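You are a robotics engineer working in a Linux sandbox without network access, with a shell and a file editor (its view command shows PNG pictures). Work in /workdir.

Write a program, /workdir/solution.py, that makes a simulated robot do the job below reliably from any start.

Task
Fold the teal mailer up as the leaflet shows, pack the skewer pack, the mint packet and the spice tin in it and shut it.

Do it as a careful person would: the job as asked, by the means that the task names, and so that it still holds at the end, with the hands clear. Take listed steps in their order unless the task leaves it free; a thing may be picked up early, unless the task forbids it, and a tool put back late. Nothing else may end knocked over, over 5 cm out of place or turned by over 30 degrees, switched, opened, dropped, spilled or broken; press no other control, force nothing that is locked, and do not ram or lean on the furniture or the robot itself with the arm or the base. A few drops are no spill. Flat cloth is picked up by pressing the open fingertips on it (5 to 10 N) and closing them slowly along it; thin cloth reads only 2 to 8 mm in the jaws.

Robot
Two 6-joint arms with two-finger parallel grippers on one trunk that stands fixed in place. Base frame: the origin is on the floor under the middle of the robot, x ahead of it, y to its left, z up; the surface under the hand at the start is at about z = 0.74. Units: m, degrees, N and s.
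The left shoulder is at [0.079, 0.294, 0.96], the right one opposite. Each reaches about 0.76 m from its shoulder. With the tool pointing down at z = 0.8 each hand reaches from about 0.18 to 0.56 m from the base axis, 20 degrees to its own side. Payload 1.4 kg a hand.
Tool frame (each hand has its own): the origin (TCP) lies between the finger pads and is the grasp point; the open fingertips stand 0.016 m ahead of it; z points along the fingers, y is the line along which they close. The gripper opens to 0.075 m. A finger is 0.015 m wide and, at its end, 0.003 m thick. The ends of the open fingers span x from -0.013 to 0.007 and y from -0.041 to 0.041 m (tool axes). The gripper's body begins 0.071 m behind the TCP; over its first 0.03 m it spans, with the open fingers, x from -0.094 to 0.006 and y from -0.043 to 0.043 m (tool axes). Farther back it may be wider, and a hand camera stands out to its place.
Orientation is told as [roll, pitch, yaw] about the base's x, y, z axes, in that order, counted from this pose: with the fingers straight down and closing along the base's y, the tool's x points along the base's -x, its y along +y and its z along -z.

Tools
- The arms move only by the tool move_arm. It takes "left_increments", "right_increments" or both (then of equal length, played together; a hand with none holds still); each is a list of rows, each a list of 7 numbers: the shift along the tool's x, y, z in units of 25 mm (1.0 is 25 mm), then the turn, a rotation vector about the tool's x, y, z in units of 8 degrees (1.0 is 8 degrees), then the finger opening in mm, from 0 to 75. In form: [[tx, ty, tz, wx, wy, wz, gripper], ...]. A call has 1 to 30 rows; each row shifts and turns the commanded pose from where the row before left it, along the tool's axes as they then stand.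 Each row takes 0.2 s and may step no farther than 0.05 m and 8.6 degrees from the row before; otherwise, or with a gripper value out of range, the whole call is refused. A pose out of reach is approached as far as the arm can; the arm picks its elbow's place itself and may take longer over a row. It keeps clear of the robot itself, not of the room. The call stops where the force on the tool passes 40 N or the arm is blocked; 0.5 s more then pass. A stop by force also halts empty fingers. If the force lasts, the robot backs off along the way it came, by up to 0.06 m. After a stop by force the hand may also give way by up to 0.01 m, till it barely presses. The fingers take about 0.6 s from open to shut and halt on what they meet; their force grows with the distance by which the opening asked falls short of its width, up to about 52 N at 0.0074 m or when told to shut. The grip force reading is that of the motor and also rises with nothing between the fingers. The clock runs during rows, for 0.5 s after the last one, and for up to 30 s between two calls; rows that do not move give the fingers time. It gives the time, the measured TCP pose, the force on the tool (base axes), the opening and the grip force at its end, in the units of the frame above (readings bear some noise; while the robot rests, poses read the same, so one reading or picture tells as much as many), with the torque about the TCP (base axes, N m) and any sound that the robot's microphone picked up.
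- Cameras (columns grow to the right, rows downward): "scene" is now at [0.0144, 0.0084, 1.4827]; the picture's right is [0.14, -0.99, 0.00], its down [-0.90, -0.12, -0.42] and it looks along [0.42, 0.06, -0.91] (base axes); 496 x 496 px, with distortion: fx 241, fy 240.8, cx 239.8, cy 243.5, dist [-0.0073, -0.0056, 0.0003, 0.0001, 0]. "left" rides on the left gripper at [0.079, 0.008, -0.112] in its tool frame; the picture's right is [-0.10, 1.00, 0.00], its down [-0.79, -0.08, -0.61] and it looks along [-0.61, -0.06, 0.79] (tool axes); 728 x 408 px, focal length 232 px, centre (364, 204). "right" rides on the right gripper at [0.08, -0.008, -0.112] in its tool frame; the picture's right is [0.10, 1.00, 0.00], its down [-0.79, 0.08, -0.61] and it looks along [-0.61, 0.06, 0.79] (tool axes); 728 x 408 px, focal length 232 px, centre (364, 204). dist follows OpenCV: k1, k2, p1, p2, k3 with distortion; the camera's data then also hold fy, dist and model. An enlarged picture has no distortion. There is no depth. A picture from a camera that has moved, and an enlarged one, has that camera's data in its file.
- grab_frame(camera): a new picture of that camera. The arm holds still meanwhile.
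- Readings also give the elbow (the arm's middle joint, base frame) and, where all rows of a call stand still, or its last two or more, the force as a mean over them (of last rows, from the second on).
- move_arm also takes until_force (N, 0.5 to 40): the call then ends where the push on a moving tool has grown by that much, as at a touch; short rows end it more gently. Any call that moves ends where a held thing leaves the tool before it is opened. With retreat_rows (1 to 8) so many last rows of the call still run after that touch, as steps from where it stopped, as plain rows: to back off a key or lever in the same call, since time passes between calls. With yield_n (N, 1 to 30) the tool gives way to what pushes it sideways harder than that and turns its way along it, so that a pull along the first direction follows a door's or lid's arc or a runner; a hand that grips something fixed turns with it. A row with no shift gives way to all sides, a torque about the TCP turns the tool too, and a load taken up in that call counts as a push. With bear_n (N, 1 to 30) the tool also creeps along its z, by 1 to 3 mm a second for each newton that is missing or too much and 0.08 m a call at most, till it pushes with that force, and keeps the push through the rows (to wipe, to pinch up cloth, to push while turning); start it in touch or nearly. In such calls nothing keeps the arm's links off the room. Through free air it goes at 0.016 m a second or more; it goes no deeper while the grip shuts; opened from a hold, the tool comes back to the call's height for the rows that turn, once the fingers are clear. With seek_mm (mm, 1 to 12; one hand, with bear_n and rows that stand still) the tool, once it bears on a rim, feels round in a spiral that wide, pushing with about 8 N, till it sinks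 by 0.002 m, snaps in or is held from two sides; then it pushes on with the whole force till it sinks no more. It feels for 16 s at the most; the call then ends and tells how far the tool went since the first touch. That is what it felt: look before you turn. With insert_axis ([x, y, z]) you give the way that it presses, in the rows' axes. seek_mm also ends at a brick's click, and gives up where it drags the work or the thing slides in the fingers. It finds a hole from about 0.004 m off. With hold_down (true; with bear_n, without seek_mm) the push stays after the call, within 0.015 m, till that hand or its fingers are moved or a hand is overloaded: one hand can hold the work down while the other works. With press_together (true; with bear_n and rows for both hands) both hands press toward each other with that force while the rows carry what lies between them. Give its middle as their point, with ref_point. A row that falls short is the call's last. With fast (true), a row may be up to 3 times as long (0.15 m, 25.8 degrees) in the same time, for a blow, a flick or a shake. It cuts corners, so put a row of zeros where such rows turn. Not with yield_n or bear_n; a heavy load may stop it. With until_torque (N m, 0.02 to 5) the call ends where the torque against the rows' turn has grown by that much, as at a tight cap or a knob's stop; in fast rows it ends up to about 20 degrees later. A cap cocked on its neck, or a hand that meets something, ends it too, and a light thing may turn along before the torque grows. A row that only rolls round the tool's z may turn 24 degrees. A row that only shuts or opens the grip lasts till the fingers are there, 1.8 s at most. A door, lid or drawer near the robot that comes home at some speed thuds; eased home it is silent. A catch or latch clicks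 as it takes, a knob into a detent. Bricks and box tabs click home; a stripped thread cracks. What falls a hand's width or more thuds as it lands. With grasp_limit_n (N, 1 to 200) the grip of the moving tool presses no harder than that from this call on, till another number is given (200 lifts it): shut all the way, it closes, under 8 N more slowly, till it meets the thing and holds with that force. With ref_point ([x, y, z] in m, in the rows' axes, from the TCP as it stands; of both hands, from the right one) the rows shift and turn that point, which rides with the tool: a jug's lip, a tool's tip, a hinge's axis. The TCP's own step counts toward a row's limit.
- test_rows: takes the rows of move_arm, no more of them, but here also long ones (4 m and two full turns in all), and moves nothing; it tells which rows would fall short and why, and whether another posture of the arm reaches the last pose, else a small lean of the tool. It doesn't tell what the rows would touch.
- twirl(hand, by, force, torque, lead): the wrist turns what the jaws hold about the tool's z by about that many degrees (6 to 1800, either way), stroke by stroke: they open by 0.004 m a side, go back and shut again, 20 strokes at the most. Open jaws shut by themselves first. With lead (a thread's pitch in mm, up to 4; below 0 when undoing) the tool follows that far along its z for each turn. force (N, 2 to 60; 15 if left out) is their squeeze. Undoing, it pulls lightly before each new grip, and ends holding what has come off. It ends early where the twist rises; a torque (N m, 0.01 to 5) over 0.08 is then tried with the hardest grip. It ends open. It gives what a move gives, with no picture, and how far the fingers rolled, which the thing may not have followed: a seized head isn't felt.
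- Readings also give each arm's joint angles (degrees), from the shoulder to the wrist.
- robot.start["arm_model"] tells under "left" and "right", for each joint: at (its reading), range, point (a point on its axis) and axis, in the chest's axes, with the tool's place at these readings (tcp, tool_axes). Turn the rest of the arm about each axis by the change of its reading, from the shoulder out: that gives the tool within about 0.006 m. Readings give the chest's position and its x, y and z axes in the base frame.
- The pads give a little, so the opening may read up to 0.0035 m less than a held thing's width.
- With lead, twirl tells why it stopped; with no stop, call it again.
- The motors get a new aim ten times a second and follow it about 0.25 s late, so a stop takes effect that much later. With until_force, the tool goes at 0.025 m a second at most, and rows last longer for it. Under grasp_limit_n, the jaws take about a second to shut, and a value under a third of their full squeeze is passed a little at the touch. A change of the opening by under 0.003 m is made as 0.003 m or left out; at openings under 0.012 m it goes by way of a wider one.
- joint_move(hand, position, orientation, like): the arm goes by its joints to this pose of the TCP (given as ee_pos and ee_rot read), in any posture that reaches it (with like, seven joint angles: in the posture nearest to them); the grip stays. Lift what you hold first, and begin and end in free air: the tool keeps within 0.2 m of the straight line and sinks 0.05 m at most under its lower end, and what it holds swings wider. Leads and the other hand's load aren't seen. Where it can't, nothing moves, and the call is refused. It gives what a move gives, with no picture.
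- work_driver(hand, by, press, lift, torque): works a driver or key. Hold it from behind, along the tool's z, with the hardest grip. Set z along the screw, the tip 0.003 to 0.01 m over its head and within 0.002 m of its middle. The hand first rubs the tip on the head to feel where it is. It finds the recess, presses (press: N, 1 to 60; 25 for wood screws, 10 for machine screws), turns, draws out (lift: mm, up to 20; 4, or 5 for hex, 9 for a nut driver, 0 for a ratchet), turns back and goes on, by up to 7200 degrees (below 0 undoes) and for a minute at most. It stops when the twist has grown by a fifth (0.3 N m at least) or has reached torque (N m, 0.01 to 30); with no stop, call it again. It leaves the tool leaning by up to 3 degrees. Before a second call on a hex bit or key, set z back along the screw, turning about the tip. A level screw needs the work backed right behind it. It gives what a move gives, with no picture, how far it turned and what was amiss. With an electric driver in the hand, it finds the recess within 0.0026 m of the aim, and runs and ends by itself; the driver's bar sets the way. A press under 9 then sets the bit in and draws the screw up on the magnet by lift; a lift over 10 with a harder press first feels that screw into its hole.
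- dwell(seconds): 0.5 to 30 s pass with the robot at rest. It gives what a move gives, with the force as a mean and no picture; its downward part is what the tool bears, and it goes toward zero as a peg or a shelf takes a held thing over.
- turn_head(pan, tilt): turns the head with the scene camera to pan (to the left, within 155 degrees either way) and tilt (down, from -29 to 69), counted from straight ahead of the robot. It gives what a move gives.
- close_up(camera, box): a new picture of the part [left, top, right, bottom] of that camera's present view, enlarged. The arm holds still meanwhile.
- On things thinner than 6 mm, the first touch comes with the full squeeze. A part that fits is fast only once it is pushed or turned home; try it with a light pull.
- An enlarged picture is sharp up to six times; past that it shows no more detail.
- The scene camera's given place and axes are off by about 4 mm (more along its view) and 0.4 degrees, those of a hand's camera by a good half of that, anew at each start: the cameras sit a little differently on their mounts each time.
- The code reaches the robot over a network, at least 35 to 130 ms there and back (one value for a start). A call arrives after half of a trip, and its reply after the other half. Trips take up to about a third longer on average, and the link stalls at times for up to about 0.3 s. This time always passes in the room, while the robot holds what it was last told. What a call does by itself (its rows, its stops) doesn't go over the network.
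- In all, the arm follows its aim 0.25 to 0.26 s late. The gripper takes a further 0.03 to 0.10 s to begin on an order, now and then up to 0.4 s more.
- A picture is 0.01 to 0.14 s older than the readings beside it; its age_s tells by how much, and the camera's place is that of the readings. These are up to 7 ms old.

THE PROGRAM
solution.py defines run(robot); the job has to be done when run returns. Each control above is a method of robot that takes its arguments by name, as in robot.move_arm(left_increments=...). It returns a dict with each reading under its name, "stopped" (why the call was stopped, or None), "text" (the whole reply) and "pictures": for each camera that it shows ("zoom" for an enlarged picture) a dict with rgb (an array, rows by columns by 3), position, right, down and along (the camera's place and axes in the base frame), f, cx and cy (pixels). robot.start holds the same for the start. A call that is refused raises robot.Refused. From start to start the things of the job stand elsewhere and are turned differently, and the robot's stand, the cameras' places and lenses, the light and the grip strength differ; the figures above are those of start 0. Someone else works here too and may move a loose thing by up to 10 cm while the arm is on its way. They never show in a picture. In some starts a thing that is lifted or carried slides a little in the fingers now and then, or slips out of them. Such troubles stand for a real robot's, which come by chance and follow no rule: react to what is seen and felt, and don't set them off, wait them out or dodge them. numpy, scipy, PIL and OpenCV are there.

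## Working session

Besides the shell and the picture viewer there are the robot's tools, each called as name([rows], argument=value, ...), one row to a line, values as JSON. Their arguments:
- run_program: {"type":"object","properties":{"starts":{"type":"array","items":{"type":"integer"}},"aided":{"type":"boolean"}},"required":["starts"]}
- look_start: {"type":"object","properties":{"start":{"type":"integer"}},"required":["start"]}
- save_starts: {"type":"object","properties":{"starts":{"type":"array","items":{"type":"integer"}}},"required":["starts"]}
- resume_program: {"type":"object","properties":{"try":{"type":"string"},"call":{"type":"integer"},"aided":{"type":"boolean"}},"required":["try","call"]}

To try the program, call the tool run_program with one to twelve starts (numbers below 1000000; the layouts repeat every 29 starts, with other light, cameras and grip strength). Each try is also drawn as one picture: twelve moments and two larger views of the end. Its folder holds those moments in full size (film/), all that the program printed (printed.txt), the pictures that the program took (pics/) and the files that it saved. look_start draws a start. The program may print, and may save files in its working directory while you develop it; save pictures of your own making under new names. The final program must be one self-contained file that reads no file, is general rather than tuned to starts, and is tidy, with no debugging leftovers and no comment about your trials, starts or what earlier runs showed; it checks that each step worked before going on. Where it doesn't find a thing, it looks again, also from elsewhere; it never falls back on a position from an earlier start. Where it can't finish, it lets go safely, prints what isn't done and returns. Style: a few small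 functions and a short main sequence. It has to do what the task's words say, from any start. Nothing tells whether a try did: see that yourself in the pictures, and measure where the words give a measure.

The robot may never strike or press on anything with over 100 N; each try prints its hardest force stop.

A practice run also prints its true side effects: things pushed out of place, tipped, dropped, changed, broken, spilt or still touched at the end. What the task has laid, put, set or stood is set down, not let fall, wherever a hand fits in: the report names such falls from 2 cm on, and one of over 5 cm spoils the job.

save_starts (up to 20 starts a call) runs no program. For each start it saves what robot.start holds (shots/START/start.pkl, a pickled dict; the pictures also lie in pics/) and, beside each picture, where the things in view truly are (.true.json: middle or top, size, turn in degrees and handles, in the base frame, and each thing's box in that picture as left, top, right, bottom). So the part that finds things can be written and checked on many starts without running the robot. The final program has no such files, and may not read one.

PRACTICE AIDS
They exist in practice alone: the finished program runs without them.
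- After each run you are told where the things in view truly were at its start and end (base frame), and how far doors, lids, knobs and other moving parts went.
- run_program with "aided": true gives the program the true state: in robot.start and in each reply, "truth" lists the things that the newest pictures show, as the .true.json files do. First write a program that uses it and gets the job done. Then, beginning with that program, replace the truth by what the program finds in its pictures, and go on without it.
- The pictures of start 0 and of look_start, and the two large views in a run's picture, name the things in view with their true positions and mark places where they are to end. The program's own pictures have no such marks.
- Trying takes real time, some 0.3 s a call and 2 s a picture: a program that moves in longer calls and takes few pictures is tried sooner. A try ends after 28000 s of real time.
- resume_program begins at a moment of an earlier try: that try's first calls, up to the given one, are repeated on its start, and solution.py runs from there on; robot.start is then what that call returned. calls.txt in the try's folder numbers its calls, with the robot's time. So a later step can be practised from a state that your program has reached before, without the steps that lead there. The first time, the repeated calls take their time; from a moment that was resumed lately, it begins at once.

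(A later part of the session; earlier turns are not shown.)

```bash
cd /workdir; cat src/5_job.py src/8_pack.py src/9_run.py
```

```text
# ---------------------------------------------------------------- looking

LOOKS = [((300, 170, 200), (-20, 5, 0)), ((420, 150, 140), (-60, 25, 30)), ((410, 150, 140), (-90, 15, 0)),
         ((450, 220, 140), (0, 35, 0)), ((500, 150, 140), (-45, 45, -60)), ((420, 190, 140), (-65, 50, -90)),
         ((340, 150, 140), (-85, 50, -60)), ((430, 240, 110), (-90, 8, -90)), ((320, 190, 160), (-20, 15, -70)),
         ((330, 200, 140), (-40, 10, 75)), ((540, 200, 150), (-30, 40, 0)), ((480, 130, 110), (-80, 44, -20))]


class Job(Rig):
    """The rig, and what it has last seen of the table, the mailer and the goods."""

    def __init__(self, robot):
        super().__init__(robot)
        self.box, self.goods, self.unpacked = None, {}, list(GOODS)
        self.scene, self.eye, self.table, self.edge = None, None, None, None

    def picture(self, camera):
        return View(self.call('grab_frame', camera=camera)['pictures'][camera])

    def zoom(self, points, margin):
        """A close-up of the scene round some points, with a margin in pixels."""
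        pixels = self.scene.pixels(np.reshape(points, (-1, 3)))
        window = np.clip([pixels.min(0) - margin, pixels.max(0) + margin], 0, self.scene.size).astype(int)
        view = View(self.call('close_up', camera='scene', box=window.ravel().tolist())['pictures']['zoom'])
        view.camera = view.camera @ self.eye
        return view

    def overview(self):
        return self.zoom([(x, y, TABLE) for x in (200, 800) for y in (-620, 620)], 0)

    def close_view(self):
        return self.zoom(np.vstack([self.box.corners(name) for name in PANELS]), 15)

    def look(self, loose=(), guesses=({},)):
        """Find the mailer anew. Panels may be `loose` by so many degrees about their angles in the best of the guesses."""
        loose = {**{name: 2 for name, angle in self.box.angles.items() if angle}, **dict(loose)}
        for attempt in range(4):
            view, before = self.overview() if attempt == 2 else self.close_view(), self.box
            turns = range(-30, 31, 6) if attempt < 2 else range(0, 360, 6)
            self.box = max((find_mailer(view, before.bent(guess), loose, turns) for guess in guesses), key=partial(likeness, view))
            if np.linalg.norm(self.box.place[:2] - before.place[:2]) < 30 and explained(view, self.box) > 0.35 * len(view.edges) + 60:
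                return self.box
        raise Trouble('the mailer is not to be made out')

    def guess(self, loose, states):
        """Look, trying rows of angles for the loose panels."""
        return self.look(loose, [dict(zip(loose, state)) for state in states])

    def stand_back(self):
        """Swing both arms out of the scene camera's sight."""
        self.play({arm: arm.swing(np.radians([-68, 5, 100, 75, 90, 0])) for arm in self.arms})

    def stand_by(self):
        """Both hands to their waiting places beside the mailer."""
        self.play({arm: arm.route(self.box.hand((-40, 215 * arm.side, 140), sided(arm.side, -60, 42, -75)), width=0) for arm in self.arms})

    def find(self, name):
        """Where one of the goods lies on the table: seen close, else in the whole scene, else by a hand's camera."""
        def views():
            if name in self.goods:
                yield self.zoom([*self.goods[name][:2], TABLE], 50)
            yield self.overview()
            self.stand_back()
            yield self.overview()
            for arm in self.arms:
                arm.go(tool(np.array([330, 380 * arm.side, 960]), *leaning(0, 0, 0)))
                yield self.from_hand(arm)
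                self.stand_back()

        table = cv2.dilate(np.uint8(self.table), np.ones((21, 21)))
        for view in views():
            for place in find_good(view, name):
                if (table & stencil([outline_of(name, place)])).any():
                    self.goods[name] = place
                    return place
        self.goods.pop(name, None)
        raise Trouble(f'the {name} is not to be found')

    def from_hand(self, arm):
        self.wait(0.5)
        view = self.picture(arm.name)
        view.camera = arm.pose @ arm.mount
        return view


def survey(job):
    """Find the flat blank and the table, and with the blank's known size the scene camera's true distance."""
    job.call('turn_head', pan=0, tilt=61)
    job.stand_back()
    job.scene, job.eye = job.picture('scene'), np.eye(4)
    job.box = find_mailer(job.overview(), Mailer([450, 0, 0]), {}, range(0, 360, 6))
    job.look()
    view = job.close_view()
    given = view.camera

    def state(numbers):
        view.camera = given @ nudge([0, 0, numbers[3], 0, 0, 0])
        return job.box.moved(numbers[:3])

    numbers = align(view, state, [*job.box.place, 0], [5, 5, 1, 6], (3, 2, 2))[0]
    job.box, job.eye = state(numbers), np.linalg.inv(given) @ view.camera
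    job.table, job.edge = table_top(job.overview(), job.box)


def calibrate_arms(job):
    """Look at the blank with both hands' cameras from many poses, to learn where the hands truly are."""
    box, shots = job.look(), {arm: [] for arm in job.arms}
    for (x, y, height), lean in LOOKS:
        job.play({arm: arm.route(tool(np.array([x, arm.side * y, TABLE + height]), *leaning(*sided(arm.side, *lean))), width=75)
                  for arm in job.arms})
        job.wait(1)
        for arm in job.arms:
            shots[arm].append((arm.joints, job.picture(arm.name)))
    job.stand_back()
    expect(np.abs(job.look().place - box.place).max() < 2, 'the blank has been moved')
    for arm in job.arms:
        calibrate(arm, box, shots[arm])


# ---------------------------------------------------------------- packing and shutting

def gripping(point, heading, cant=0):
    """The pose that holds a flat thing by its long sides, canted about its length."""
    point = np.asarray(point, float)
    return hinged(point, np.radians(cant) * level(heading)) @ tool(point, *leaning(heading, 20, 0))


def bed_of(name):
    """The height in the mailer of what one of the goods is laid on."""
    return CARD + sum(GOODS[other][2] for other in list(GOODS)[:list(GOODS).index(name)])


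def over_bed(job, arm, name, u, v, height):
    """The grip on one of the goods over the mailer, canted so that the wrist clears the lid."""
    return gripping(job.box.point((u, v, bed_of(name) + 5 + height)), job.box.place[2] - 81 * arm.side, 8 * arm.side)


def take(arm, name, pose, width):
    arm.reach(shifted(pose, 22 * UP), width=width)
    arm.reach(pose, step=6)
    arm.grip(0, 20)
    arm.fetched = pose
    expect(abs(arm.opening - GOODS[name][1]) < 5, f'the fingers missed the {name}')


def set_down(job, arm, name):
    above = 96 - bed_of(name)
    arm.reach(over_bed(job, arm, name, 0, 0, 10), step=10)
    expect(abs(arm.opening - GOODS[name][1]) < 5, f'the {name} has slipped')
    arm.go(over_bed(job, arm, name, 0, 0, -1), push=-UP, step=3)
    arm.fetched = None
    arm.grip(GOODS[name][1] + 9)
    arm.go(over_bed(job, arm, name, 0, 0, above), over_bed(job, arm, name, -15, 230 * arm.side, above + 20), step=25)
    job.stand_back()


def lies_in_box(job, name):
    """The (u, v) and the heading with which one of the goods lies in the mailer, or None."""
    box = job.look()
    for place in find_good(job.zoom(box.corners('base'), 12), name, bed_of(name)):
        spot = box.local([*place[:2], TABLE])[:2]
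        if (np.abs(spot) < [45, 70]).all():
            return np.array([*spot, place[2] - box.place[2]])


def fetch(job, name):
    """Carry one of the goods low over the table, then over a side wall into the mailer."""
    arm = park(job, name, stencil([job.box.point([(-150, -180, 0), (-150, 180, 0), (150, 180, 0), (150, -180, 0)])]))
    place, above = job.goods[name], 96 - bed_of(name)
    natural = outward(arm, place)[1] - 15 * arm.side
    start = np.array([*place[:2], TABLE + 5, natural + wrapped(place[2] - natural, 180)])
    end = np.array([*job.box.point((-15, 225 * arm.side, 42)), job.box.place[2] - 81 * arm.side])
    pick, arm.width = gripping(start[:3], start[3]), 75
    arm.play(arm.swing(arm.solve(shifted(pick, 80 * UP), NEUTRAL)))
    take(arm, name, pick, 75)
    arm.go(*(gripping(row[:3], row[3]) for row in np.linspace(start + [0, 0, 34, 0], end, 4)), step=25, turn=6)
    expect(abs(arm.opening - GOODS[name][1]) < 5, f'the {name} has slipped')
    job.look()
    arm.go(*(over_bed(job, arm, name, u, v * arm.side, above) for u, v in ((-15, 205), (-8, 60), (0, 0))), step=25, turn=6)
    set_down(job, arm, name)


def regrasp(job, name, spot):
    """Take one of the goods up in the mailer, with the hand that it is turned for, and lay it in the middle."""
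    arm = min(job.arms, key=lambda arm: abs(wrapped(spot[2] + 81 * arm.side, 180)))
    turn = np.radians(np.clip(wrapped(spot[2] + 81 * arm.side, 180), -12, 12))
    pose, arm.width = over_bed(job, arm, name, *spot[:2], 1), GOODS[name][1] + 18
    arm.play(arm.swing(arm.solve(over_bed(job, arm, name, -15, 230 * arm.side, 110), NEUTRAL)))
    arm.go(over_bed(job, arm, name, *spot[:2], 96 - bed_of(name)))
    take(arm, name, hinged(carry(pose, TIP), turn * UP) @ pose, arm.width)
    set_down(job, arm, name)


def pack(job, name):
    """Lay one of the goods lengthwise in the middle of the mailer, on those before it."""
    job.stand_back()
    spot = lies_in_box(job, name)
    if (np.abs(job.box.place - HOME) > [25, 40, 8]).any():
        centre(job)
    if spot is None:
        fetch(job, name)
    else:
        regrasp(job, name, spot)


def check_packed(job, name):
    spot = lies_in_box(job, name)
    expect(spot is not None, f'the {name} is not in the mailer')
    job.goods.pop(name, None)
    job.unpacked = [other for other in job.unpacked if other != name]
    expect(abs(spot[0]) < 12 and abs(spot[1]) < min(85 - GOODS[name][0] / 2, 20), f'the {name} does not lie in the middle')


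def tuck_grip(box, side):
    return box.pinching('tuck', (294, 62 * side), -102 * side, -side)


def take_tuck(job, arm):
    pose = tuck_grip(job.box, arm.side)
    arm.go(drawn_back(pose, 75), width=36)
    arm.reach(drawn_back(pose, 40), pose, step=15)
    arm.pinch('tuck flap')


def fold_tuck(job):
    get_ready(job)
    box, arm = job.look({'lid': 4, 'tuck': 4}), job.right

    def aim(tuck, lid, down):
        return tuck_grip(box.bent({'tuck': tuck, 'lid': lid}), arm.side), 0, -down * UP

    take_tuck(job, arm)
    start = box.angles['tuck']
    arm.follow([(start, box.angles['lid'], 0), (start + 15, 4, 6), (104, 3, 6)], aim, [5, 2, 2], burst=6)
    job.wait(6)
    arm.follow([(104, 3, 6), (58, 1, 6)], aim, 6)
    arm.let_go(80, 36)


def check_tuck(job):
    expect(job.guess({'tuck': 14, 'lid': 4}, [(56,), (15,)]).angles['tuck'] > 45, 'the tuck flap has not stayed bent')


WING = [(-10, 188, -80, 62, -90, 0), (15, 188, -77, 61, -92, 3), (90, 188, -68, 60, -100, 4),
        (130, 188, -55, 58, -110, 3), (150, 188, -45, 60, -110, 2)]


def fold_wing(job, side):
    arm, holder = job.hands(side)
    get_ready(job)
    take_tuck(job, holder)
    holder.play(holder.stay(-6 * UP))
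    job.look()
    push_flap(job, arm, ('wing', side), 139, WING)
    holder.let_go(80, 36)


def check_wing(job, side):
    box = job.guess({('wing', side): 14, 'lid': 4}, [(90,), (50,), (10,)])
    expect(box.angles['wing', side] > 84, 'a wing has not stayed in')


def lead_tuck_in(job, arm):
    """Bring the lid over between the open fingers, with the tuck flap bent in to pass behind the front wall."""
    box = job.box

    def aim(lid, tuck, tilt, width, down):
        point = box.local(box.bent({'lid': lid, 'tuck': tuck}).point((294, 0, 0), 'tuck'))
        return box.hand(point, (0, tilt, -90), finger(width / 2)), width, -down * UP

    lid, tuck = max(0, box.angles['lid'] - 6), box.angles['tuck']
    keys = [(12, 105, 30, 52, 5), (26, 112, 10, 46, 5), (30, 118, 10, 36, 5), (45, 118, 22, 36, 3), (58, 118, 33, 36, 2), (67, 114, 40, 39, 2)]
    tilt = max(10, 50 - lid)
    keys = [(lid, tuck, tilt, 52, 0), (lid + 3, tuck + 10, tilt - 2, 52, 4), *(key for key in keys if key[0] > lid + 3)]
    start = aim(*keys[0])[0]
    arm.go(shifted(start, box.way([-30, -150, 30])), shifted(start, box.way([-20, 0, 30])), width=52)
    arm.reach(shifted(start, 8 * UP))
    arm.glide(keys, aim)


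def shut_lid(job):
    get_ready(job)
    arm, box = job.right, job.look()

    def on_lid(lid, width):
        return box.hand(box.local(box.bent({'lid': lid}).point((226, 0, 0), 'lid')), (0, 30, -90), finger(-width / 2))

    if box.angles['lid'] < 66:
        lead_tuck_in(job, arm)
    else:
        arm.go(shifted(on_lid(60, 48), box.way([0, -150, 30])), on_lid(60, 48), width=48)
    for lid, width, force in ((74, 48, 2), (80, 60, 3), (88, 66, 4), (90, 66, 8), (90, 66, 14)):
        arm.go(on_lid(lid, width), width=width, push=-force * UP, step=4)
    job.wait(10)
    arm.lift(90)


def check_lid(job):
    """From above, a lid ajar looks much like a shut one, so a hand's camera looks at it from the side."""
    job.stand_by()
    box, angles = job.box, np.arange(0, 106)
    job.right.reach(box.hand((-20, -190, 80), (80, 57, 0)), width=75)
    view = job.from_hand(job.right)
    edges = np.array([box.bent({'lid': angle}).point([(235, -80, 0), (235, 80, 0)], 'lid') for angle in angles])
    job.box = box.bent({'lid': angles[sample(view.teal, view.pixels(edges)).min(1).argmax()]})
    job.stand_by()
    job.stand_back()
    box = job.guess({'tuck': 8, 'lid': 1}, [(90,), (56,)])
    expect(box.angles['back'] + box.angles['lid'] > 175 and box.angles['tuck'] > 75, 'the lid is not shut')


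# ---------------------------------------------------------------- the job

def for_both_sides(what, act, check):
    return [(what.format(word), partial(act, side=side), partial(check, side=side)) for word, side in (('left', 1), ('right', -1))]


STEPS = [('find the blank', survey, None),
         ('calibrate the arms', calibrate_arms, None),
         ('make room', make_room, None),
         ('fold the front wall', fold_front_wall, check_front_wall),
         ('fold the back wall', fold_back_wall, check_back_wall),
         ('centre the mailer', centre, None),
         *for_both_sides('fold the {} ears', fold_ears, check_ears),
         ('square the walls up', square_up, check_square),
         *for_both_sides('lock the {} wall', fold_side_wall, check_side_wall),
         *((f'pack the {name}', partial(pack, name=name), partial(check_packed, name=name)) for name in GOODS),
         ('fold the tuck flap', fold_tuck, check_tuck),
         *for_both_sides('fold the {} wing', fold_wing, check_wing),
         ('shut the lid', shut_lid, check_lid)]
TRIES = 5


def put_back(arm):
    """Set what a hand still carries down where it was taken."""
    pose, arm.fetched = arm.fetched, None
    if pose is not None and arm.opening > 20:
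        arm.go(*(shifted(stage, (TABLE + 120 - stage[2, 3]) * UP) for stage in (arm.goal, pose)), step=25, turn=6)
        arm.press(pose, 1)


def retreat(job):
    """Let go of whatever the hands touch and take them away, last the one that holds the mailer down."""
    for arm in sorted(job.arms, key=lambda arm: -arm.push[2] * (arm.width == 0)):
        with suppress(Trouble):
            put_back(arm)
        with suppress(Trouble):
            arm.ease()
            arm.grip(min(75, arm.opening + 14))
            arm.go(drawn_back(arm.goal, 40), step=20)
        with suppress(Trouble):
            arm.lift(70)
    with suppress(Trouble):
        job.stand_back()


def attempt(job, action):
    try:
        action(job)
        return True
    except Trouble as trouble:
        print(trouble)
        retreat(job)
        return False


def carry_out(job, act, check):
    """Try a step until it is done. Where it has a check, that alone tells, and what it sees guides the next try."""
    for _ in range(TRIES):
        acted = attempt(job, act)
        if attempt(job, check) if check else acted:
            return True
    return False


def run(robot):
    job = Job(robot)
    for number, (_, act, check) in enumerate(STEPS):
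        if not carry_out(job, act, check):
            print('Not done:', ', '.join(step[0] for step in STEPS[number:]))
            return
    print('The mailer is folded, packed and shut.')
```

```bash
cd /workdir; cat src/4_vision.py; ls runs/084_start0 runs/084_start0/film; cat l.sh; cat dev/hooks.py
```

```text
# ---------------------------------------------------------------- pictures

CELL = 4.0
CHART = np.stack(np.meshgrid(np.arange(100, 900, CELL), np.arange(-760, 760, CELL), TABLE, indexing='ij'), -1)[:, :, 0]


def cells(points):
    """(column, row) of points on the chart of the table."""
    return ((np.asarray(points)[..., :2] - CHART[0, 0, :2]) / CELL)[..., ::-1]


def stencil(polygons):
    chart = np.zeros(CHART.shape[:2], np.uint8)
    for polygon in polygons:
        cv2.fillPoly(chart, [np.int32(8 * cells(polygon))], 1, shift=3)
    return chart


def sample(image, pixels):
    pixels = np.float32(pixels).reshape(-1, np.shape(pixels)[-2], 2)
    return cv2.remap(np.float32(image), pixels[..., 0], pixels[..., 1], cv2.INTER_LINEAR).squeeze()


class View:
    """A picture, its camera, and the edges in it where teal meets wood or the brown cut edge of the card."""

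    def __init__(self, picture):
        axes = np.array([picture['right'], picture['down'], picture['along']]).T
        self.camera = frame(1000 * np.array(picture['position']), turning(turn_of(axes)))
        self.focal, self.centre = picture['f'], np.array([picture['cx'], picture['cy']]) - 0.5
        self.size = picture['rgb'].shape[1::-1]
        red, green, blue = np.moveaxis(np.log(cv2.GaussianBlur(np.float32(picture['rgb']), (0, 0), 0.7) + 8), -1, 0)
        self.redness, self.yellowness, self.tealness = red - green, green - blue, blue - red
        self.teal = (self.tealness > 0.22) & (self.redness < -0.15)
        self.wood = (self.yellowness > 0.22) & (self.redness > 0.08)
        self.edges, self.normals = np.hsplit(np.vstack([self.find_edges(np.float32(picture['rgb']) @ [1, 0, -1]), self.find_cuts()]), 2)

    def find_edges(self, warmth):
        """Points where teal meets something warm, with their outward normals."""
        face = np.uint8(self.teal)
        rows, columns = np.nonzero(face > cv2.erode(face, cv2.getStructuringElement(cv2.MORPH_CROSS, (3, 3))))
        rows, columns = np.r_[0, 0, rows], np.r_[0, 0, columns]
        slope = np.stack(np.gradient(cv2.GaussianBlur(self.tealness, (0, 0), 1.2))[::-1], -1)[rows, columns]
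        edges, normals = np.c_[columns, rows], -slope / (np.linalg.norm(slope, axis=1, keepdims=True) + 1e-6)
        warm = np.min([sample(self.tealness, edges + out * normals) for out in (1.8, 3.3)], 0) < -0.3
        warm &= sample(self.tealness, edges + 5 * normals) < 0.1
        outs = np.arange(-1.25, 4, 0.5)
        rise = np.diff([sample(warmth, edges + out * normals) for out in outs], axis=0).clip(0.01) ** 2
        edges = edges + normals * ((outs[1:] - 0.25) @ rise / rise.sum(0))[:, None]
        return np.c_[edges, normals][warm]

    def find_cuts(self):
        """Both flanks of the thin brown lines that the card's cut edges draw on teal."""
        dy, dx = np.gradient(cv2.GaussianBlur(self.tealness, (0, 0), 1.5))
        (dyy, dxy), dxx = np.gradient(dy), np.gradient(dx, axis=1)
        across = np.arctan2(*(cv2.GaussianBlur(part, (0, 0), 2) for part in (2 * dxy, dxx - dyy))) / 2
        bend = (dxx + dyy) / 2 + np.hypot((dxx - dyy) / 2, dxy)
        off = -(dx * np.cos(across) + dy * np.sin(across)) / np.maximum(bend, 0.025)
        found = (bend > 0.025) & (np.abs(off) < 0.5)
        found[0, :2] = True
        normals = np.c_[np.cos(across[found]), np.sin(across[found])]
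        middles = np.argwhere(found)[:, ::-1] + off[found, None] * normals
        flanks = np.min([sample(self.tealness, middles + out * normals) for out in (-4.5, 4.5)], 0)
        cut = flanks > np.maximum(0.2, sample(self.tealness, middles) + 0.2)
        return np.vstack([np.c_[middles - way * self.focal / 560, way][cut] for way in (normals, -normals)])

    def pixels(self, points):
        seen = seen_from(self.camera, points)
        return self.centre + self.focal * seen[..., :2] / np.maximum(seen[..., 2:], 1)

    def ground(self, points, height=0.0):
        """Where the sight lines through points meet the level `height` over the table."""
        eye = self.camera[:3, 3]
        return eye + (points - eye) * (TABLE + height - eye[2]) / (points[..., 2:] - eye[2])

    def spots(self, pixels, height=0.0):
        return self.ground(carry(self.camera, np.c_[pixels - self.centre, np.full(len(pixels), self.focal)]), height)

    def chart(self, image):
        return sample(image, self.pixels(CHART))


def match(view, box, gate):
    """Pair the picture's edge points with rim points of the mailer that lie within `gate` pixels and run alike.

    Gives the rim points' numbers, the edge points, the rims' normals and each pair's weight."""
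    eye = view.camera[:3, 3]
    shown = np.flatnonzero(box.rims_in_sight(eye))
    rim, inside = view.pixels(box.rims(eye)[shown]), view.pixels(box.rims(eye, 1.0)[shown])
    normals = (view.pixels(box.rims(eye, 0, 1.0)[shown]) - rim)[:, ::-1] * [1, -1]
    normals *= np.sign((normals * (rim - inside)).sum(1, keepdims=True)) / (np.linalg.norm(normals, axis=1, keepdims=True) + 1e-9)
    reach = gate + 3
    far, nearest = cKDTree(np.c_[rim, reach * normals]).query(np.c_[view.edges, reach * view.normals], distance_upper_bound=reach)
    nearest, edges = nearest[np.isfinite(far)], view.edges[np.isfinite(far)]
    miss = ((rim[nearest] - edges) * normals[nearest]).sum(1)
    return shown[nearest], edges, normals[nearest], 1 / (1 + (2.5 * miss / gate) ** 2)


def explained(view, box, gate=3):
    return match(view, box, gate)[3].sum()


def likeness(view, box):
    """The edges that the mailer explains, less the wood inside its outline and the teal outside it."""
    shape = np.zeros(view.teal.shape, np.uint8)
    for name in PANELS:
        cv2.fillPoly(shape, [np.int32(8 * view.pixels(box.corners(name)))], 1, shift=3)
    return explained(view, box) - np.count_nonzero(np.where(shape, view.wood, view.teal)) / 8


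def align(view, state, guess, spread, gates):
    """Fit numbers to the picture's edges. state(numbers) places the view's camera and gives the mailer.

    Gives the numbers and their covariance."""
    numbers, spread = np.array(guess, float), np.array(spread, float)
    for gate in gates:
        rims, edges, normals, weight = match(view, state(numbers), gate)

        def misses(trial):
            points = state(trial).rims(view.camera[:3, 3])[rims]
            return ((view.pixels(points) - edges) * normals).sum(1)

        now, weight = misses(numbers), weight / gate ** 2
        slopes = np.array([misses(numbers + change) - now for change in np.diag(spread / 1000)]) * 1000
        covariance = np.linalg.inv(slopes * weight @ slopes.T + np.eye(len(spread)))
        numbers -= spread * (covariance @ (slopes * weight @ now + (numbers - guess) / spread))
    state(numbers)
    return numbers, covariance * np.outer(spread, spread)


def rough_place(view, box, turns):
    """The place at which the mailer's outline covers most teal and least wood."""
    score, found = np.pad(view.chart(1.0 * view.teal - view.wood), 80), []
    for turn in turns:
        trial = box.moved(box.place + [0, 0, turn])
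        shape = np.float32(stencil([view.ground(trial.corners(name)) for name in PANELS]))
        _, best, _, (column, row) = cv2.minMaxLoc(cv2.matchTemplate(score, shape, cv2.TM_CCORR))
        found.append((best, *(trial.place + [CELL * (row - 80), CELL * (column - 80), 0])))
    return box.moved(max(found)[1:])


def fit_mailer(view, box, loose):
    """Fit the mailer's place, and the angles of the `loose` panels, each within about the degrees given."""
    def state(numbers):
        return box.moved(numbers[:3]).bent(dict(zip(loose, numbers[3:])))

    numbers, spread = np.r_[box.place, [box.angles[name] for name in loose]], np.r_[20, 20, 8, list(loose.values())]
    numbers = align(view, state, numbers, np.r_[spread[:3], np.minimum(spread[3:], 1)], (12, 8, 5))[0]
    for i in np.flatnonzero(spread[3:] > 3) + 3:
        changes = np.arange(0, 2 * spread[i], 2.5)
        trials = [(explained(view, state(numbers + change * np.eye(len(numbers))[i]), 5) - 4 * (change / spread[i]) ** 2, change)
                  for change in np.r_[changes, -changes[1:]]]
        numbers[i] += max(trials)[1]
    return state(align(view, state, numbers, np.minimum(spread, 4), (5, 3, 2, 2))[0])


def find_mailer(view, box, loose, turns=range(-30, 31, 6)):
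    """The mailer as the view shows it, be it where it was or elsewhere."""
    found, other = fit_mailer(view, box, loose), rough_place(view, box, turns)
    if (np.abs(other.place - found.place) > [12, 12, 6]).any():
        other = fit_mailer(view, other, loose)
        found = other if explained(view, other) > 1.1 * explained(view, found) else found
    return found.moved([*found.place[:2], wrapped(found.place[2])])


def sight_camera(view, box, guess, spread=(20, 20, 20, 0.1, 0.1, 0.1), gates=(60, 45, 30, 20, 12, 8, 5, 3, 2, 2)):
    """The pose from which a camera truly sees the mailer, and its covariance (in the camera's axes)."""
    def state(six):
        view.camera = guess @ nudge(six)
        return box

    covariance = align(view, state, np.zeros(6), spread, gates)[1]
    return view.camera, covariance


def calibrate(arm, box, shots):
    """Find an arm's errors, and its camera's place on the hand, from (joints, view) shots of the flat blank."""
    mount = np.linalg.inv(arm.forward(shots[0][0])[0]) @ shots[0][1].camera
    spread, unsteady = np.repeat([0.06, 0.06, 15, 2.5, 0.005], 3), np.diag(np.repeat([1.2, 0.004], 3) ** 2)

    def cameras(numbers):
        return [arm.truly(joints, numbers[:9]) @ mount @ nudge(numbers[9:]) for joints, _ in shots]

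    def misses(numbers):
        return np.concatenate([np.linalg.solve(np.linalg.cholesky(covariance + unsteady), np.concatenate(step_between(seen, camera)))
                               for (seen, covariance), camera in zip(sights, cameras(numbers))] + [numbers / spread])

    numbers = np.r_[arm.errors, np.zeros(6)]
    for _ in range(2):
        sights = [sight_camera(view, box, camera) for (_, view), camera in zip(shots, cameras(numbers))]
        fit = least_squares(misses, numbers, x_scale=spread, loss='cauchy', f_scale=2.5, max_nfev=25)
        numbers = fit.x
    expect(np.median(np.abs(fit.fun)) < 1.2, f'the {arm.name} camera gives no steady sight of the blank')
    arm.errors, arm.mount = numbers[:9], mount @ nudge(numbers[9:])


def table_top(view, box):
    """The free part of the table, on the chart, and the x of its near edge."""
    coloured = np.uint8(view.chart((view.yellowness > 0.22) | (view.redness > 0.3) | view.teal) > 0.5)
    solid = cv2.morphologyEx(cv2.morphologyEx(coloured, cv2.MORPH_CLOSE, np.ones((3, 3))), cv2.MORPH_OPEN, np.ones((15, 15)))
    patches = cv2.connectedComponents(solid)[1]
    top = binary_fill_holes(patches == np.median(patches[stencil([box.corners('back')]) > 0]))
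    edge = np.median(CHART[top.argmax(0)[top.any(0)], 0, 0]) + 8
    return (cv2.morphologyEx(np.uint8(top), cv2.MORPH_CLOSE, np.ones((21, 21))) > 0) & (CHART[..., 0] > edge), edge


GOODS = {'skewer pack': (158, 36, 16), 'mint packet': (95, 52, 16), 'spice tin': (85, 55, 17)}  # in the order of packing
HIDDEN = 215  # nearer than this, the robot's own body may hide part of a thing


def colour_of(view, name):
    return {'skewer pack': (view.yellowness > 0.6) & (view.redness > 0.1) & (view.redness < 0.43),
            'mint packet': (view.yellowness > 0.24) & (view.redness < 0.03),
            'spice tin': view.redness > 0.43}[name]


def outline_of(name, place, margin=0):
    half = np.array(GOODS[name][:2]) / 2 + margin
    return carry(frame([*place[:2], 0], turning(np.radians(place[2]) * UP)), [(*half * way, 0) for way in ((1, 1), (-1, 1), (-1, -1), (1, -1))])


def find_good(view, name, height=0):
    """Places (x, y, heading) of patches that have the colour and size of one of the goods, lying `height` over the table."""
    length, width, thickness = GOODS[name]
    mask = cv2.morphologyEx(np.uint8(colour_of(view, name)), cv2.MORPH_OPEN, np.ones((3, 3)))
    mask = np.uint8(binary_fill_holes(cv2.morphologyEx(mask, cv2.MORPH_CLOSE, np.ones((7, 7)))))
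    mask = cv2.morphologyEx(mask, cv2.MORPH_OPEN, cv2.getStructuringElement(cv2.MORPH_ELLIPSE, (1 + 2 * int(view.focal / 110),) * 2))
    for contour in sorted(cv2.findContours(mask, cv2.RETR_EXTERNAL, cv2.CHAIN_APPROX_NONE)[0], key=cv2.contourArea, reverse=True):
        spots = view.spots(contour[:, 0], height + thickness / 2)[:, :2]
        centre, sides, heading = cv2.minAreaRect(np.float32(spots))
        least = (25, 20) if spots[:, 0].min() < HIDDEN else (length - 11, width - 11)
        if least[0] < max(sides) < length + 19 and least[1] < min(sides) < width + 19:
            yield np.array([*centre, heading + 90 * (sides[1] > sides[0])])
runs/084_start0:
calls.txt
ck_1.pkl
ck_10.pkl
ck_11.pkl
ck_12.pkl
ck_13.pkl
ck_14.pkl
ck_15.pkl
ck_16.pkl
ck_17.pkl
ck_2.pkl
ck_3.pkl
ck_4.pkl
ck_5.pkl
ck_6.pkl
ck_7.pkl
ck_8.pkl
ck_9.pkl
film
film.png
log.txt
look_0241.pkl
look_0259.pkl
look_0304.pkl
look_0315.pkl
look_0330.pkl
look_0392.pkl
look_0406.pkl
look_0469.pkl
look_0501.pkl
look_0512.pkl
look_0609.pkl
look_0617.pkl
look_0652.pkl
look_0668.pkl
look_0745.pkl
look_0753.pkl
look_0775.pkl
look_0793.pkl
look_0794.pkl
look_0811.pkl
look_0831.pkl
look_0832.pkl
look_0872.pkl
look_0892.pkl
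look_0896.pkl
look_0924.pkl
look_0943.pkl
look_0974.pkl
look_0993.pkl
look_1024.pkl
look_1030.pkl
look_1093.pkl
look_1112.pkl
look_1147.pkl
look_1167.pkl
look_1198.pkl
look_1219.pkl
look_1251.pkl
look_1272.pkl
look_1303.pkl
pics
printed.txt
solution.py

runs/084_start0/film:
00_0s.png
01_28s.png
02_83s.png
03_127s.png
04_208s.png
05_291s.png
06_463s.png
07_636s.png
08_788s.png
09_921s.png
10_1136s.png
11_1321s.png
#!/bin/bash
# ./l.sh runs/X [all] : short log
if [ -n "$2" ]; then grep -v "stand_back\|wait:" $1/log.txt | cut -c1-${W:-200}; else grep "STEP\|LOOK\|TROUBLE\|STOP\|ERRORS\|FOUND\|SOUND\|PRESS" $1/log.txt | cut -c1-${W:-200}; fi


# ---------------------------------------------------------------- DEV HOOKS
import pickle, sys, zlib, base64, time
CK = ''
np.set_printoptions(precision=1, suppress=True, linewidth=200)
NAMES = {'front wall': 'front', 'back wall': 'back', 'lid': 'lid', 'tuck flap': 'tuck'}
for _w, _s in (('left', 1), ('right', -1)):
    for _a, _b in (('front ear',) * 2, ('back ear',) * 2, ('outer wall', 'outer'), ('wall top', 'top'), ('inner wall', 'inner'), ('lid wing', 'wing')): NAMES[f'{_w} {_a}'] = (_b, _s)
def _short(n): return n if isinstance(n, str) else 'rl'[n[1] > 0] + ''.join(w[0] for w in n[0].split()).upper()
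def log(*a):
    with open('log.txt', 'a') as f: print(*a, file=f)
SEEN = {}; TR = {}
def _ints(v): return ','.join(str(round(a)) for a in v)
def _truth(r):
    T = {t['name'].replace('teal mailer ', ''): t for t in r.get('truth', [])}; now = {_short(n): T[k]['now'] for k, n in NAMES.items() if k in T}
    if 'teal mailer' in T: m = T['teal mailer']; now.update(x=m['centre'][0] * 1000, y=m['centre'][1] * 1000, yaw=wrapped(m['yaw'] + 90), base=m['tilt'])
    for k in GOODS:
        if k in T: now.update({k[:2] + c: 1000 * v for c, v in zip('xyz', T[k]['centre'])}); now[k[:2] + 'w'] = T[k]['yaw']; now[k[:2] + 't'] = T[k]['tilt']
    TR.update(now); new = {k: round(v) for k, v in now.items() if abs(SEEN.get(k, 0) - round(v)) > 1}; SEEN.update(new)
    return ' '.join(f'{k}={v}' for k, v in new.items())
def _where():
    f = sys._getframe(2); out = []
    while f and f.f_code.co_name != 'carry_out':
        if f.f_code.co_name not in ('play', '_logplay', 'go', 'move', '<lambda>', '_carry', 'attempt', 'guess'): out.append(f'{f.f_code.co_name}:{f.f_lineno}')
        f = f.f_back
    return '<'.join(out[:2])
_move = Rig.move
def _logmove(g, control, **kw):
    r = _move(g, control, **kw); s = ''
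    for a in g.arms:
        if a.name + '_increments' in kw and getattr(g, 'box', None):
            at = lambda P: g.box.local(carry(P, TIP))
            s += f" {a.name[0].upper()} p{_ints(at(a.pose))} e{_ints(at(a.pose) - at(a.goal))} w{a.opening:.0f} F{_ints(r[a.name + '_wrist_force'])}"
    snd = f"SOUND {r['heard']}" if r.get('heard') else ''
    log(f"  {r['time_s']:.0f} {_where()}{s} | {_truth(r)} {snd} {'STOP ' + r['stopped'][:150] if r.get('stopped') else ''}".rstrip()); return r
Rig.move = _logmove
_call = Rig.call
def _logcall(g, control, **kw):
    r = _call(g, control, **kw); g.last = r; return r
Rig.call = _logcall
_jlook = Job.look
def _loglook(job, *a, **k):
    prior = (job.box.place, job.box.angles)
    try: return _jlook(job, *a, **k)
    finally:
        t = _truth(job.last); b = job.box
        if 'truth' in job.last and any(prior[1].values()):
            p = job.last['pictures']['zoom']; pickle.dump(dict(pic={**p, 'rgb': cv2.imencode('.png', p['rgb'])[1]}, eye=job.eye, prior=prior, args=(a, k), true=dict(TR), got=(b.place, b.angles), where=_where()), open(f"look_{job.reply['time_s']:04.0f}.pkl", 'wb'))
        log(f"{job.reply['time_s']:.0f} LOOK {_where()} {b.place}" + (f" d{_ints(b.place - [TR['x'], TR['y'], TR['yaw']])} " if 'x' in TR else ' ') + ' '.join(f'{_short(n)}={v:.0f}' + (f'({TR[_short(n)]:.0f})' if abs(TR.get(_short(n), v) - v) > 2.5 else '') for n, v in b.angles.items() if abs(v) > 2.5 or abs(TR.get(_short(n), 0)) > 2.5), '|', t)
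Job.look = _loglook
_jfind = Job.find
def _logfind(job, name):
    old = job.goods.get(name, np.zeros(3)); p = _jfind(job, name)
    if np.abs(old - p)[:2].max() > 3: log(f"{job.reply['time_s']:.0f} FOUND {name} {p}")
    return p
Job.find = _logfind
_expect = expect
def expect(c, what):
    if not c: log('TROUBLE', what, _where())
    _expect(c, what)
def save(job, name):
    sc = {k: getattr(job.scene, k) for k in ('camera', 'focal', 'centre', 'size')}
    pickle.dump(dict(i=job.index, t=job.reply['time_s'], start={k: v for k, v in job.first.items() if k not in ('pictures', 'truth')}, arms=[{k: v for k, v in a.__dict__.items() if k != 'rig'} for a in job.arms], scene=sc,
        box=(job.box.place, job.box.angles), job={k: v for k, v in job.__dict__.items() if k not in ('robot', 'reply', 'left', 'right', 'arms', 'scene', 'box', 'first', 'last')}), open(f'ck_{name}.pkl', 'wb'))
_carry = carry_out; STOP = 99
def carry_out(job, step, check):
    i = [s[1] for s in STEPS].index(step)
    if i < FIRST: return True
    if i >= STOP: return False
    job.index = i
    if job.scene is not None: save(job, i)
    log(f"{job.reply['time_s']:.0f} STEP {i} {STEPS[i][0]}")
    ok = _carry(job, step, check)
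    if i == 1: log('ERRORS', *[f'{np.degrees(a.errors[:6])} {a.errors[6:]}' for a in job.arms], 'edge', job.edge)
    return ok
_init = Job.__init__; FIRST = 0
def _resume(job, robot):
    global FIRST
    ck = pickle.loads(zlib.decompress(base64.b64decode(CK))) if CK else None
    if not ck: _init(job, robot); job.first = robot.start; return
    class Old: start = ck['start']
    _init(job, Old); job.robot, job.reply, job.first, FIRST = robot, robot.start, ck['start'], ck['i']; job.__dict__.update(ck['job']); job.box = Mailer(*ck['box'])
    job.scene = View.__new__(View); job.scene.__dict__.update(ck['scene'])
    for a, d in zip(job.arms, ck['arms']): a.__dict__.update(d)
Job.__init__ = _resume
```

```bash
cd /workdir; cat src/3_mailer.py; ./l.sh runs/084_start0 | tail -50 | cut -c1-260
```

```text
# ---------------------------------------------------------------- the mailer

CARD = 3.0


class Panel:
    """A stiff part of the blank: its corners (u, v) when flat, and the crease on which it hangs from its parent."""

    def __init__(self, parent, crease, corners):
        self.parent, self.corners = parent, np.array(corners, float)
        self.pivot = np.array([*crease, CARD / 2])
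        self.axis = np.cross([*np.sign(self.corners.mean(0) - crease) * (self.pivot[:2] != 0), 0], UP)
        self.rim, self.outward = outline(self.corners)
        normals = np.unique(self.outward.round(6), axis=0)
        self.sides = np.c_[normals, -(self.corners @ normals.T).max(0)]

    def covers(self, points):
        return (points[:, :2] @ self.sides[:, :2].T + self.sides[:, 2]).max(1) <= 0


def outline(corners, spacing=3.0):
    """Points along a convex polygon, and their outward normals."""
    points, normals = [], []
    for a, b in zip(corners, np.roll(corners, -1, 0)):
        length = np.linalg.norm(b - a)
        count = int(length / spacing) + 1
        normal = np.array([b[1] - a[1], a[0] - b[0]]) / length
        points += list(a + np.outer(np.arange(count) + 0.5, b - a) / count)
        normals += [normal * np.sign(normal @ (a - corners.mean(0)))] * count
    return np.array(points), np.array(normals)


def lay_out_blank():
    def mirrored(half):
        return half + [(u, -v) for u, v in half[::-1]]

    panels = {
        'base': Panel('table', (61.5, 0), mirrored([(-61.5, 103), (61.5, 103)])),
        'front': Panel('base', (-61.5, 0), mirrored([(-131.5, 100), (-61.5, 100)])),
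        'back': Panel('base', (61.5, 0), mirrored([(61.5, 100), (131.5, 100)])),
        'lid': Panel('back', (131.5, 0), mirrored([(131.5, 91.5), (252, 91.5)])),
        'tuck': Panel('lid', (252, 0), mirrored([(252, 87.5), (300, 87.5), (310, 83), (316, 76), (318, 67)]))}
    wing = [(135, 91.5), (138, 103), (142, 112), (149, 122), (160, 135), (175, 146.5), (187, 153.5), (224, 153.5), (247, 91.5)]
    for side in (1, -1):
        for name, parent, corners in (
                ('front ear', 'front', [(-64, 100), (-129.5, 100), (-128, 132), (-113, 157), (-64, 157)]),
                ('back ear', 'back', [(64, 100), (129.5, 100), (128, 132), (113, 157), (64, 157)]),
                ('wing', 'lid', wing),
                ('outer', 'base', [(-63, 103), (-63, 174), (63, 174), (63, 103)]),
                ('top', ('outer', side), [(-59, 174), (-59, 181), (59, 181), (59, 174)]),
                ('inner', ('top', side), [(-58.5, 181), (-56, 249), (56, 249), (58.5, 181)])):
            panels[name, side] = Panel(parent, (0, side * corners[0][1]), [(u, side * v) for u, v in corners])
    for panel in panels.values():
        panel.creased = np.any([other.covers(panel.rim + panel.outward) for other in panels.values()], 0)
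    base = panels['base']
    for mirror in product((1, -1), repeat=2):
        rim, outward = outline(np.array([(20, 93.5), (46, 93.5), (46, 99.5), (20, 99.5)]) * mirror)  # a slot
        base.rim, base.outward = np.r_[base.rim, rim], np.r_[base.outward, -outward]
        base.creased = np.r_[base.creased, np.zeros(len(rim), bool)]
    return panels


PANELS = lay_out_blank()


def both(name, value):
    return {(name, 1): value, (name, -1): value}


class Mailer:
    """Where the mailer stands (x, y, heading of u) and how far each panel is folded."""

    def __init__(self, place, angles=None):
        self.place, self.angles = np.array(place, float), angles or dict.fromkeys(PANELS, 0.0)
        self.frames = {'table': frame([*place[:2], TABLE], turning(np.radians(place[2]) * UP))}

    def bent(self, angles):
        return Mailer(self.place, {**self.angles, **angles})

    def moved(self, place):
        return Mailer(place, self.angles)

    def frame(self, name):
        if name not in self.frames:
            panel = PANELS[name]
            self.frames[name] = self.frame(panel.parent) @ hinged(panel.pivot, np.radians(self.angles[name]) * panel.axis)
        return self.frames[name]

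    def point(self, point, name='table'):
        """A point of the flat blank, as the named panel carries it."""
        return carry(self.frame(name), point)

    def way(self, direction, name='table'):
        return self.frame(name)[:3, :3] @ np.array(direction, float)

    def local(self, point):
        return seen_from(self.frames['table'], point)

    def tool(self, point, along, camera, tip=TIP, name='table'):
        return self.frame(name) @ tool(np.array(point, float), along, camera, tip)

    def hand(self, point, lean, tip=TIP):
        return self.tool(point, *leaning(*lean), tip)

    def pinching(self, name, point, heading, side=-1):
        """The pose with the fingertips on both faces of a panel; `heading` is the fingers' way in the flat blank."""
        return self.tool((*point, CARD / 2), level(heading), level(heading + 90 * side), name=name)

    def behind(self, name, point, lean, gap):
        """The pose with the shut fingertips `gap` off a point of a panel's outer face."""
        axes = self.hand(NONE, lean)[:3, :3]
        thickness = np.abs(self.way(UP, name) @ axes) @ [6, 3, 0]
        return tool(self.point((*point, -gap - thickness), name), axes[:, 2], axes[:, 0])

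    def astride(self, side, point, tilt, lean, tip=TIP):
        """The pose with the jaws across a side wall; the fingers `tilt` toward the base and `lean` toward the lid."""
        inward, ahead = np.array([0, -side * sin(tilt), -cos(tilt)]), level(0)
        return self.tool(point, cos(lean) * inward + sin(lean) * ahead, sin(lean) * inward - cos(lean) * ahead, tip)

    def corners(self, name):
        flat = PANELS[name].corners
        return self.point(np.c_[flat, np.full(len(flat), CARD / 2)], name)

    def first_hit(self, eye, points):
        """How far along the way from the eye to each point the first panel lies (1 at the point)."""
        first = np.full(len(points), np.inf)
        for name, panel in PANELS.items():
            start, ends = seen_from(self.frame(name), eye), seen_from(self.frame(name), points)
            share = (start[2] - CARD / 2) / (start[2] - ends[:, 2] + 1e-9)
            hit = panel.covers(start + share[:, None] * (ends - start)) & (share > 0)
            first[hit] = np.minimum(first, share)[hit]
        return first

    def rims(self, eye, inset=0.0, along=0.0):
        """Points along the panels' rims, on the faces that look toward the eye."""
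        points = []
        for name, panel in PANELS.items():
            face = CARD * (seen_from(self.frame(name), eye)[2] > CARD / 2)
            rim = panel.rim + panel.outward @ [[-inset, along], [-along, -inset]]
            points.append(self.point(np.c_[rim, np.full(len(rim), face)], name))
        return np.vstack(points)

    def rims_in_sight(self, eye):
        """Which rim points show: cut edges that nothing hides, and creases against the table."""
        creased = np.concatenate([panel.creased for panel in PANELS.values()])
        shown = self.first_hit(eye, self.rims(eye, 1.0)) > 0.996
        shown[creased & shown] = np.isinf(self.first_hit(eye, self.rims(eye, -4.0)[creased & shown]))
        return shown

469 LOOK check_ears:1256 [429.8   3.3   1. ] d6,-1,0 front=70 back=66 lFE=95 lBE=93 lW=14 rFE=94 rBE=92 | 
469 STEP 8 square the walls up
501 LOOK check_square:1284 [429.9   3.2   1. ] d6,-1,0 front=84 back=83 lFE=95 lBE=93 lW=12 rFE=94 rBE=88 | 
501 STEP 9 lock the left wall
512 LOOK hold:1097<hold_base:1354 [429.9   3.4   1. ] d6,-2,0 front=84 back=83 lFE=95 lBE=93 lW=12 rFE=94 rBE=88 | 
  596 press_home:1349<fold_side_wall:1372 L p28,86,16 e10,-17,-2 w14 F1,0,0 | front=86 lT=81 lI=98 x=428 y=-7 SOUND click, click STOP stopped in row 6 (left hand): the held thing left the tool; the co
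609 LOOK check_side_wall:1386 [419.8   6.5  -6.3] d6,-2,0 front=88 back=89 lFE=90 lBE=90 lW=9 lO=89 lT=88(83) lI=85(97) rFE=95 rBE=87 | 
609 STEP 10 lock the right wall
617 LOOK bring:1054<centre:1074 [420.    6.5  -6.3] d6,-1,0 front=88 back=89 lFE=90 lBE=90 lW=9 lO=89 lT=89(83) lI=85(97) rFE=95 rBE=87 | 
617 LOOK bring:1062<centre:1074 [419.8   6.5  -6.3] d6,-1,0 front=88 back=89 lFE=90 lBE=90 lW=9 lO=89 lT=89(83) lI=85(97) rFE=95 rBE=87 | 
652 LOOK bring:1054<centre:1074 [433.7  -4.1  -0.3] d5,-2,0 front=91 back=88 lFE=90 lBE=90 lW=8 lO=89 lT=89(82) lI=85(97) rFE=95 rBE=87 | 
652 LOOK bring:1062<centre:1074 [433.6  -4.1  -0.3] d5,-2,0 front=91 back=88 lFE=90 lBE=90 lW=8 lO=89 lT=89(82) lI=85(97) rFE=95 rBE=87 | 
668 LOOK hold:1097<hold_base:1354 [433.6  -3.9  -0.2] d5,-2,0 front=91 back=88 lFE=90 lBE=90 lW=8 lO=89 lT=89(82) lI=85(97) rFE=95 rBE=87 | 
  726 press_home:1349<fold_side_wall:1372 R p26,-95,26 e8,8,8 w11 F-1,-3,4 | rFE=90 rBE=90 rT=76 rI=104 x=433 y=0  STOP stopped in row 5 (right hand): the held thing left the tool; the commanded pose 
  731 press_home:1349<fold_side_wall:1372 R p13,-97,12 e-5,7,-6 w15 F-3,-2,18 | rT=86 rI=95 SOUND click, click
745 LOOK check_side_wall:1386 [437.6  -1.6   0.3] d4,-2,0 front=91 back=88 lFE=90 lBE=90 lW=9 lO=89 lT=88(82) lI=85(97) rFE=90 rBE=90 rO=89 rT=90(86) rI=90(93) | 
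745 STEP 11 pack the skewer pack
753 LOOK lies_in_box:1429<pack:1467 [437.4  -1.5   0.4] d3,-1,0 front=91 back=88 lFE=90 lBE=90 lW=9 lO=89 lT=89(82) lI=85(97) rFE=90 rBE=90 rO=89 rT=90(86) rI=90(93) | 
775 LOOK fetch:1448<pack:1471 [437.4  -1.5   0.4] d3,-1,0 front=91 back=88 lFE=90 lBE=90 lW=9 lO=89 lT=89(82) lI=85(97) rFE=90 rBE=90 rO=89 rT=91(86) rI=90(93) | 
793 LOOK lies_in_box:1429<check_packed:1477 [437.8  -2.1   0.1] d8,-1,0 front=90 back=90 lFE=90 lBE=90 lW=9 lO=89 lT=89(82) lI=85(97) rFE=90 rBE=90 rO=89 rT=90(86) rI=90(93) | 
793 STEP 12 pack the mint packet
794 LOOK lies_in_box:1429<pack:1467 [438.   -2.1   0.1] d8,-1,0 front=91 back=90 lFE=90 lBE=90 lW=9 lO=89 lT=89(82) lI=85(97) rFE=90 rBE=90 rO=89 rT=91(86) rI=90(93) | 
811 LOOK fetch:1448<pack:1471 [438.2  -2.1   0.1] d8,-1,0 front=91 back=90 lFE=90 lBE=90 lW=9 lO=89 lT=89(82) lI=85(97) rFE=90 rBE=90 rO=89 rT=91(86) rI=90(93) | 
831 LOOK lies_in_box:1429<check_packed:1477 [437.6  -1.9   0.1] d8,-1,0 front=91 back=90 lFE=90 lBE=90 lW=8 lO=89 lT=89(82) lI=85(97) rFE=90 rBE=90 rO=89 rT=91(86) rI=89(93) | 
831 STEP 13 pack the spice tin
832 LOOK lies_in_box:1429<pack:1467 [437.6  -1.9   0.1] d8,-1,0 front=91 back=90 lFE=90 lBE=90 lW=8 lO=89 lT=89(82) lI=85(97) rFE=90 rBE=90 rO=89 rT=90(86) rI=89(93) | 
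854 FOUND spice tin [331.2 464.2 115.7]
872 LOOK fetch:1448<pack:1471 [437.7  -1.9   0.1] d8,-1,0 front=91 back=90 lFE=90 lBE=90 lW=8 lO=89 lT=89(82) lI=85(97) rFE=90 rBE=90 rO=89 rT=90(86) rI=89(93) | 
892 LOOK lies_in_box:1429<check_packed:1477 [437.6  -1.8   0.1] d8,-1,0 front=91 back=90 lFE=90 lBE=90 lW=8 lO=89 lT=90(82) lI=85(97) rFE=90 rBE=90 rO=89 rT=87 rI=86(93) | 
892 STEP 14 fold the tuck flap
896 LOOK fold_tuck:1497 [437.6  -1.9   0. ] d8,-1,0 front=91 back=90 lFE=90 lBE=90 lW=9 lO=89 lT=90(82) lI=85(97) rFE=90 rBE=90 rO=89 rT=87 rI=85(93) | 
924 LOOK check_tuck:1511 [435.4   0.4   1.1] d8,-1,0 front=91 back=92 tuck=56 lFE=90 lBE=90 lW=9 lO=89 lT=90(82) lI=85(97) rFE=90 rBE=90 rO=89 rT=87 rI=86(93) | 
924 STEP 15 fold the left wing
943 LOOK fold_wing:1523 [435.1  -0.2   0.8] d8,-1,0 front=91 back=92 tuck=56 lFE=90 lBE=90 lW=9 lO=89 lT=90(82) lI=85(97) rFE=90 rBE=90 rO=89 rT=87 rI=86(93) | 
974 LOOK check_wing:1529 [434.9   0.5   0.8] d8,0,0 front=91 back=92 tuck=55 lFE=90 lBE=90 lW=88 lO=89 lT=90(82) lI=85(97) rFE=90 rBE=90 rO=89 rT=88 rI=86(93) | 
974 STEP 16 fold the right wing
993 LOOK fold_wing:1523 [434.9   0.8   0.8] d8,0,0 front=91 back=92 tuck=55 lFE=90 lBE=90 lW=88 lO=89 lT=90(82) lI=85(97) rFE=90 rBE=90 rO=89 rT=88 rI=86(93) | 
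1024 LOOK check_wing:1529 [434.3  -0.1   0.7] d7,-1,0 front=90 back=92 tuck=55 lFE=90 lBE=90 lW=87 lO=89 lT=91(82) lI=86(97) rFE=90 rBE=90 rW=88 rO=89 rT=88 rI=86(93) | 
1024 STEP 17 shut the lid
1030 LOOK shut_lid:1553 [434.3  -0.2   0.7] d7,-1,0 front=90 back=91 tuck=55 lFE=90 lBE=90 lW=87 lO=89 lT=93(82) lI=87(97) rFE=90 rBE=90 rW=88 rO=89 rT=88 rI=86(93) | 
  1047 follow:310<glide:316 R p-7,1,150 e3,1,9 w36 F1,1,2 | lid=31 tuck=118  STOP stopped in row 6 (right hand): the held thing left the tool; the commanded pose is now the measured one
1093 LOOK check_lid:1578 [436.7  -0.4   1.3] d7,0,0 front=90 back=89 lid=94 tuck=90 lFE=90 lBE=90 lW=87 lO=90 lT=94(82) lI=87(97) rFE=90 rBE=90 rW=88 rO=88 rT=87 rI=85(93) | 
1112 LOOK shut_lid:1553 [436.8  -0.4   1.3] d7,0,0 front=90 back=89 lid=94 tuck=90 lFE=90 lBE=90 lW=87 lO=90 lT=96(82) lI=89(97) rFE=90 rBE=90 rW=88 rO=88 rT=87 rI=85(93) | 
1147 LOOK check_lid:1578 [436.8  -0.4   1.3] d7,0,0 front=90 back=89 lid=94 tuck=90 lFE=88 lBE=90 lW=87 lO=90 lT=97(82) lI=90(97) rFE=90 rBE=90 rW=88 rO=88 rT=87 rI=85(93) | 
1167 LOOK shut_lid:1553 [436.8  -0.4   1.3] d7,0,0 front=90 back=89 lid=94 tuck=90 lFE=88 lBE=91 lW=87 lO=90 lT=97(82) lI=89(97) rFE=90 rBE=90 rW=88 rO=88 rT=87 rI=85(93) | 
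1198 LOOK check_lid:1578 [436.8  -0.4   1.3] d7,0,0 front=90 back=89 lid=94 tuck=90 lFE=88 lBE=91 lW=87 lO=90 lT=97(82) lI=89(97) rFE=90 rBE=90 rW=88 rO=88 rT=88 rI=84(93) | 
1219 LOOK shut_lid:1553 [436.8  -0.4   1.3] d7,0,0 front=90 back=89 lid=94 tuck=90 lFE=88 lBE=91 lW=87 lO=90 lT=97(82) lI=89(97) rFE=90 rBE=90 rW=88 rO=88 rT=88 rI=84(93) | 
1251 LOOK check_lid:1578 [436.7  -0.4   1.3] d7,0,0 front=90 back=89 lid=94 tuck=90 lFE=88 lBE=91 lW=87 lO=90 lT=97(82) lI=89(97) rFE=90 rBE=90 rW=88 rO=88 rT=88 rI=84(93) | 
1272 LOOK shut_lid:1553 [436.7  -0.4   1.3] d7,0,0 front=90 back=89 lid=94 tuck=90 lFE=88 lBE=92(90) lW=87 lO=90 lT=97(82) lI=89(97) rFE=90 rBE=90 rW=88 rO=88 rT=88 rI=83(93) | 
1303 LOOK check_lid:1578 [436.7  -0.4   1.3] d7,0,0 front=90 back=89 lid=94 tuck=90 lFE=88 lBE=93(90) lW=87 lO=90 lT=98(82) lI=89(97) rFE=90 rBE=90 rW=88 rO=88 rT=88 rI=83(93) | 
```

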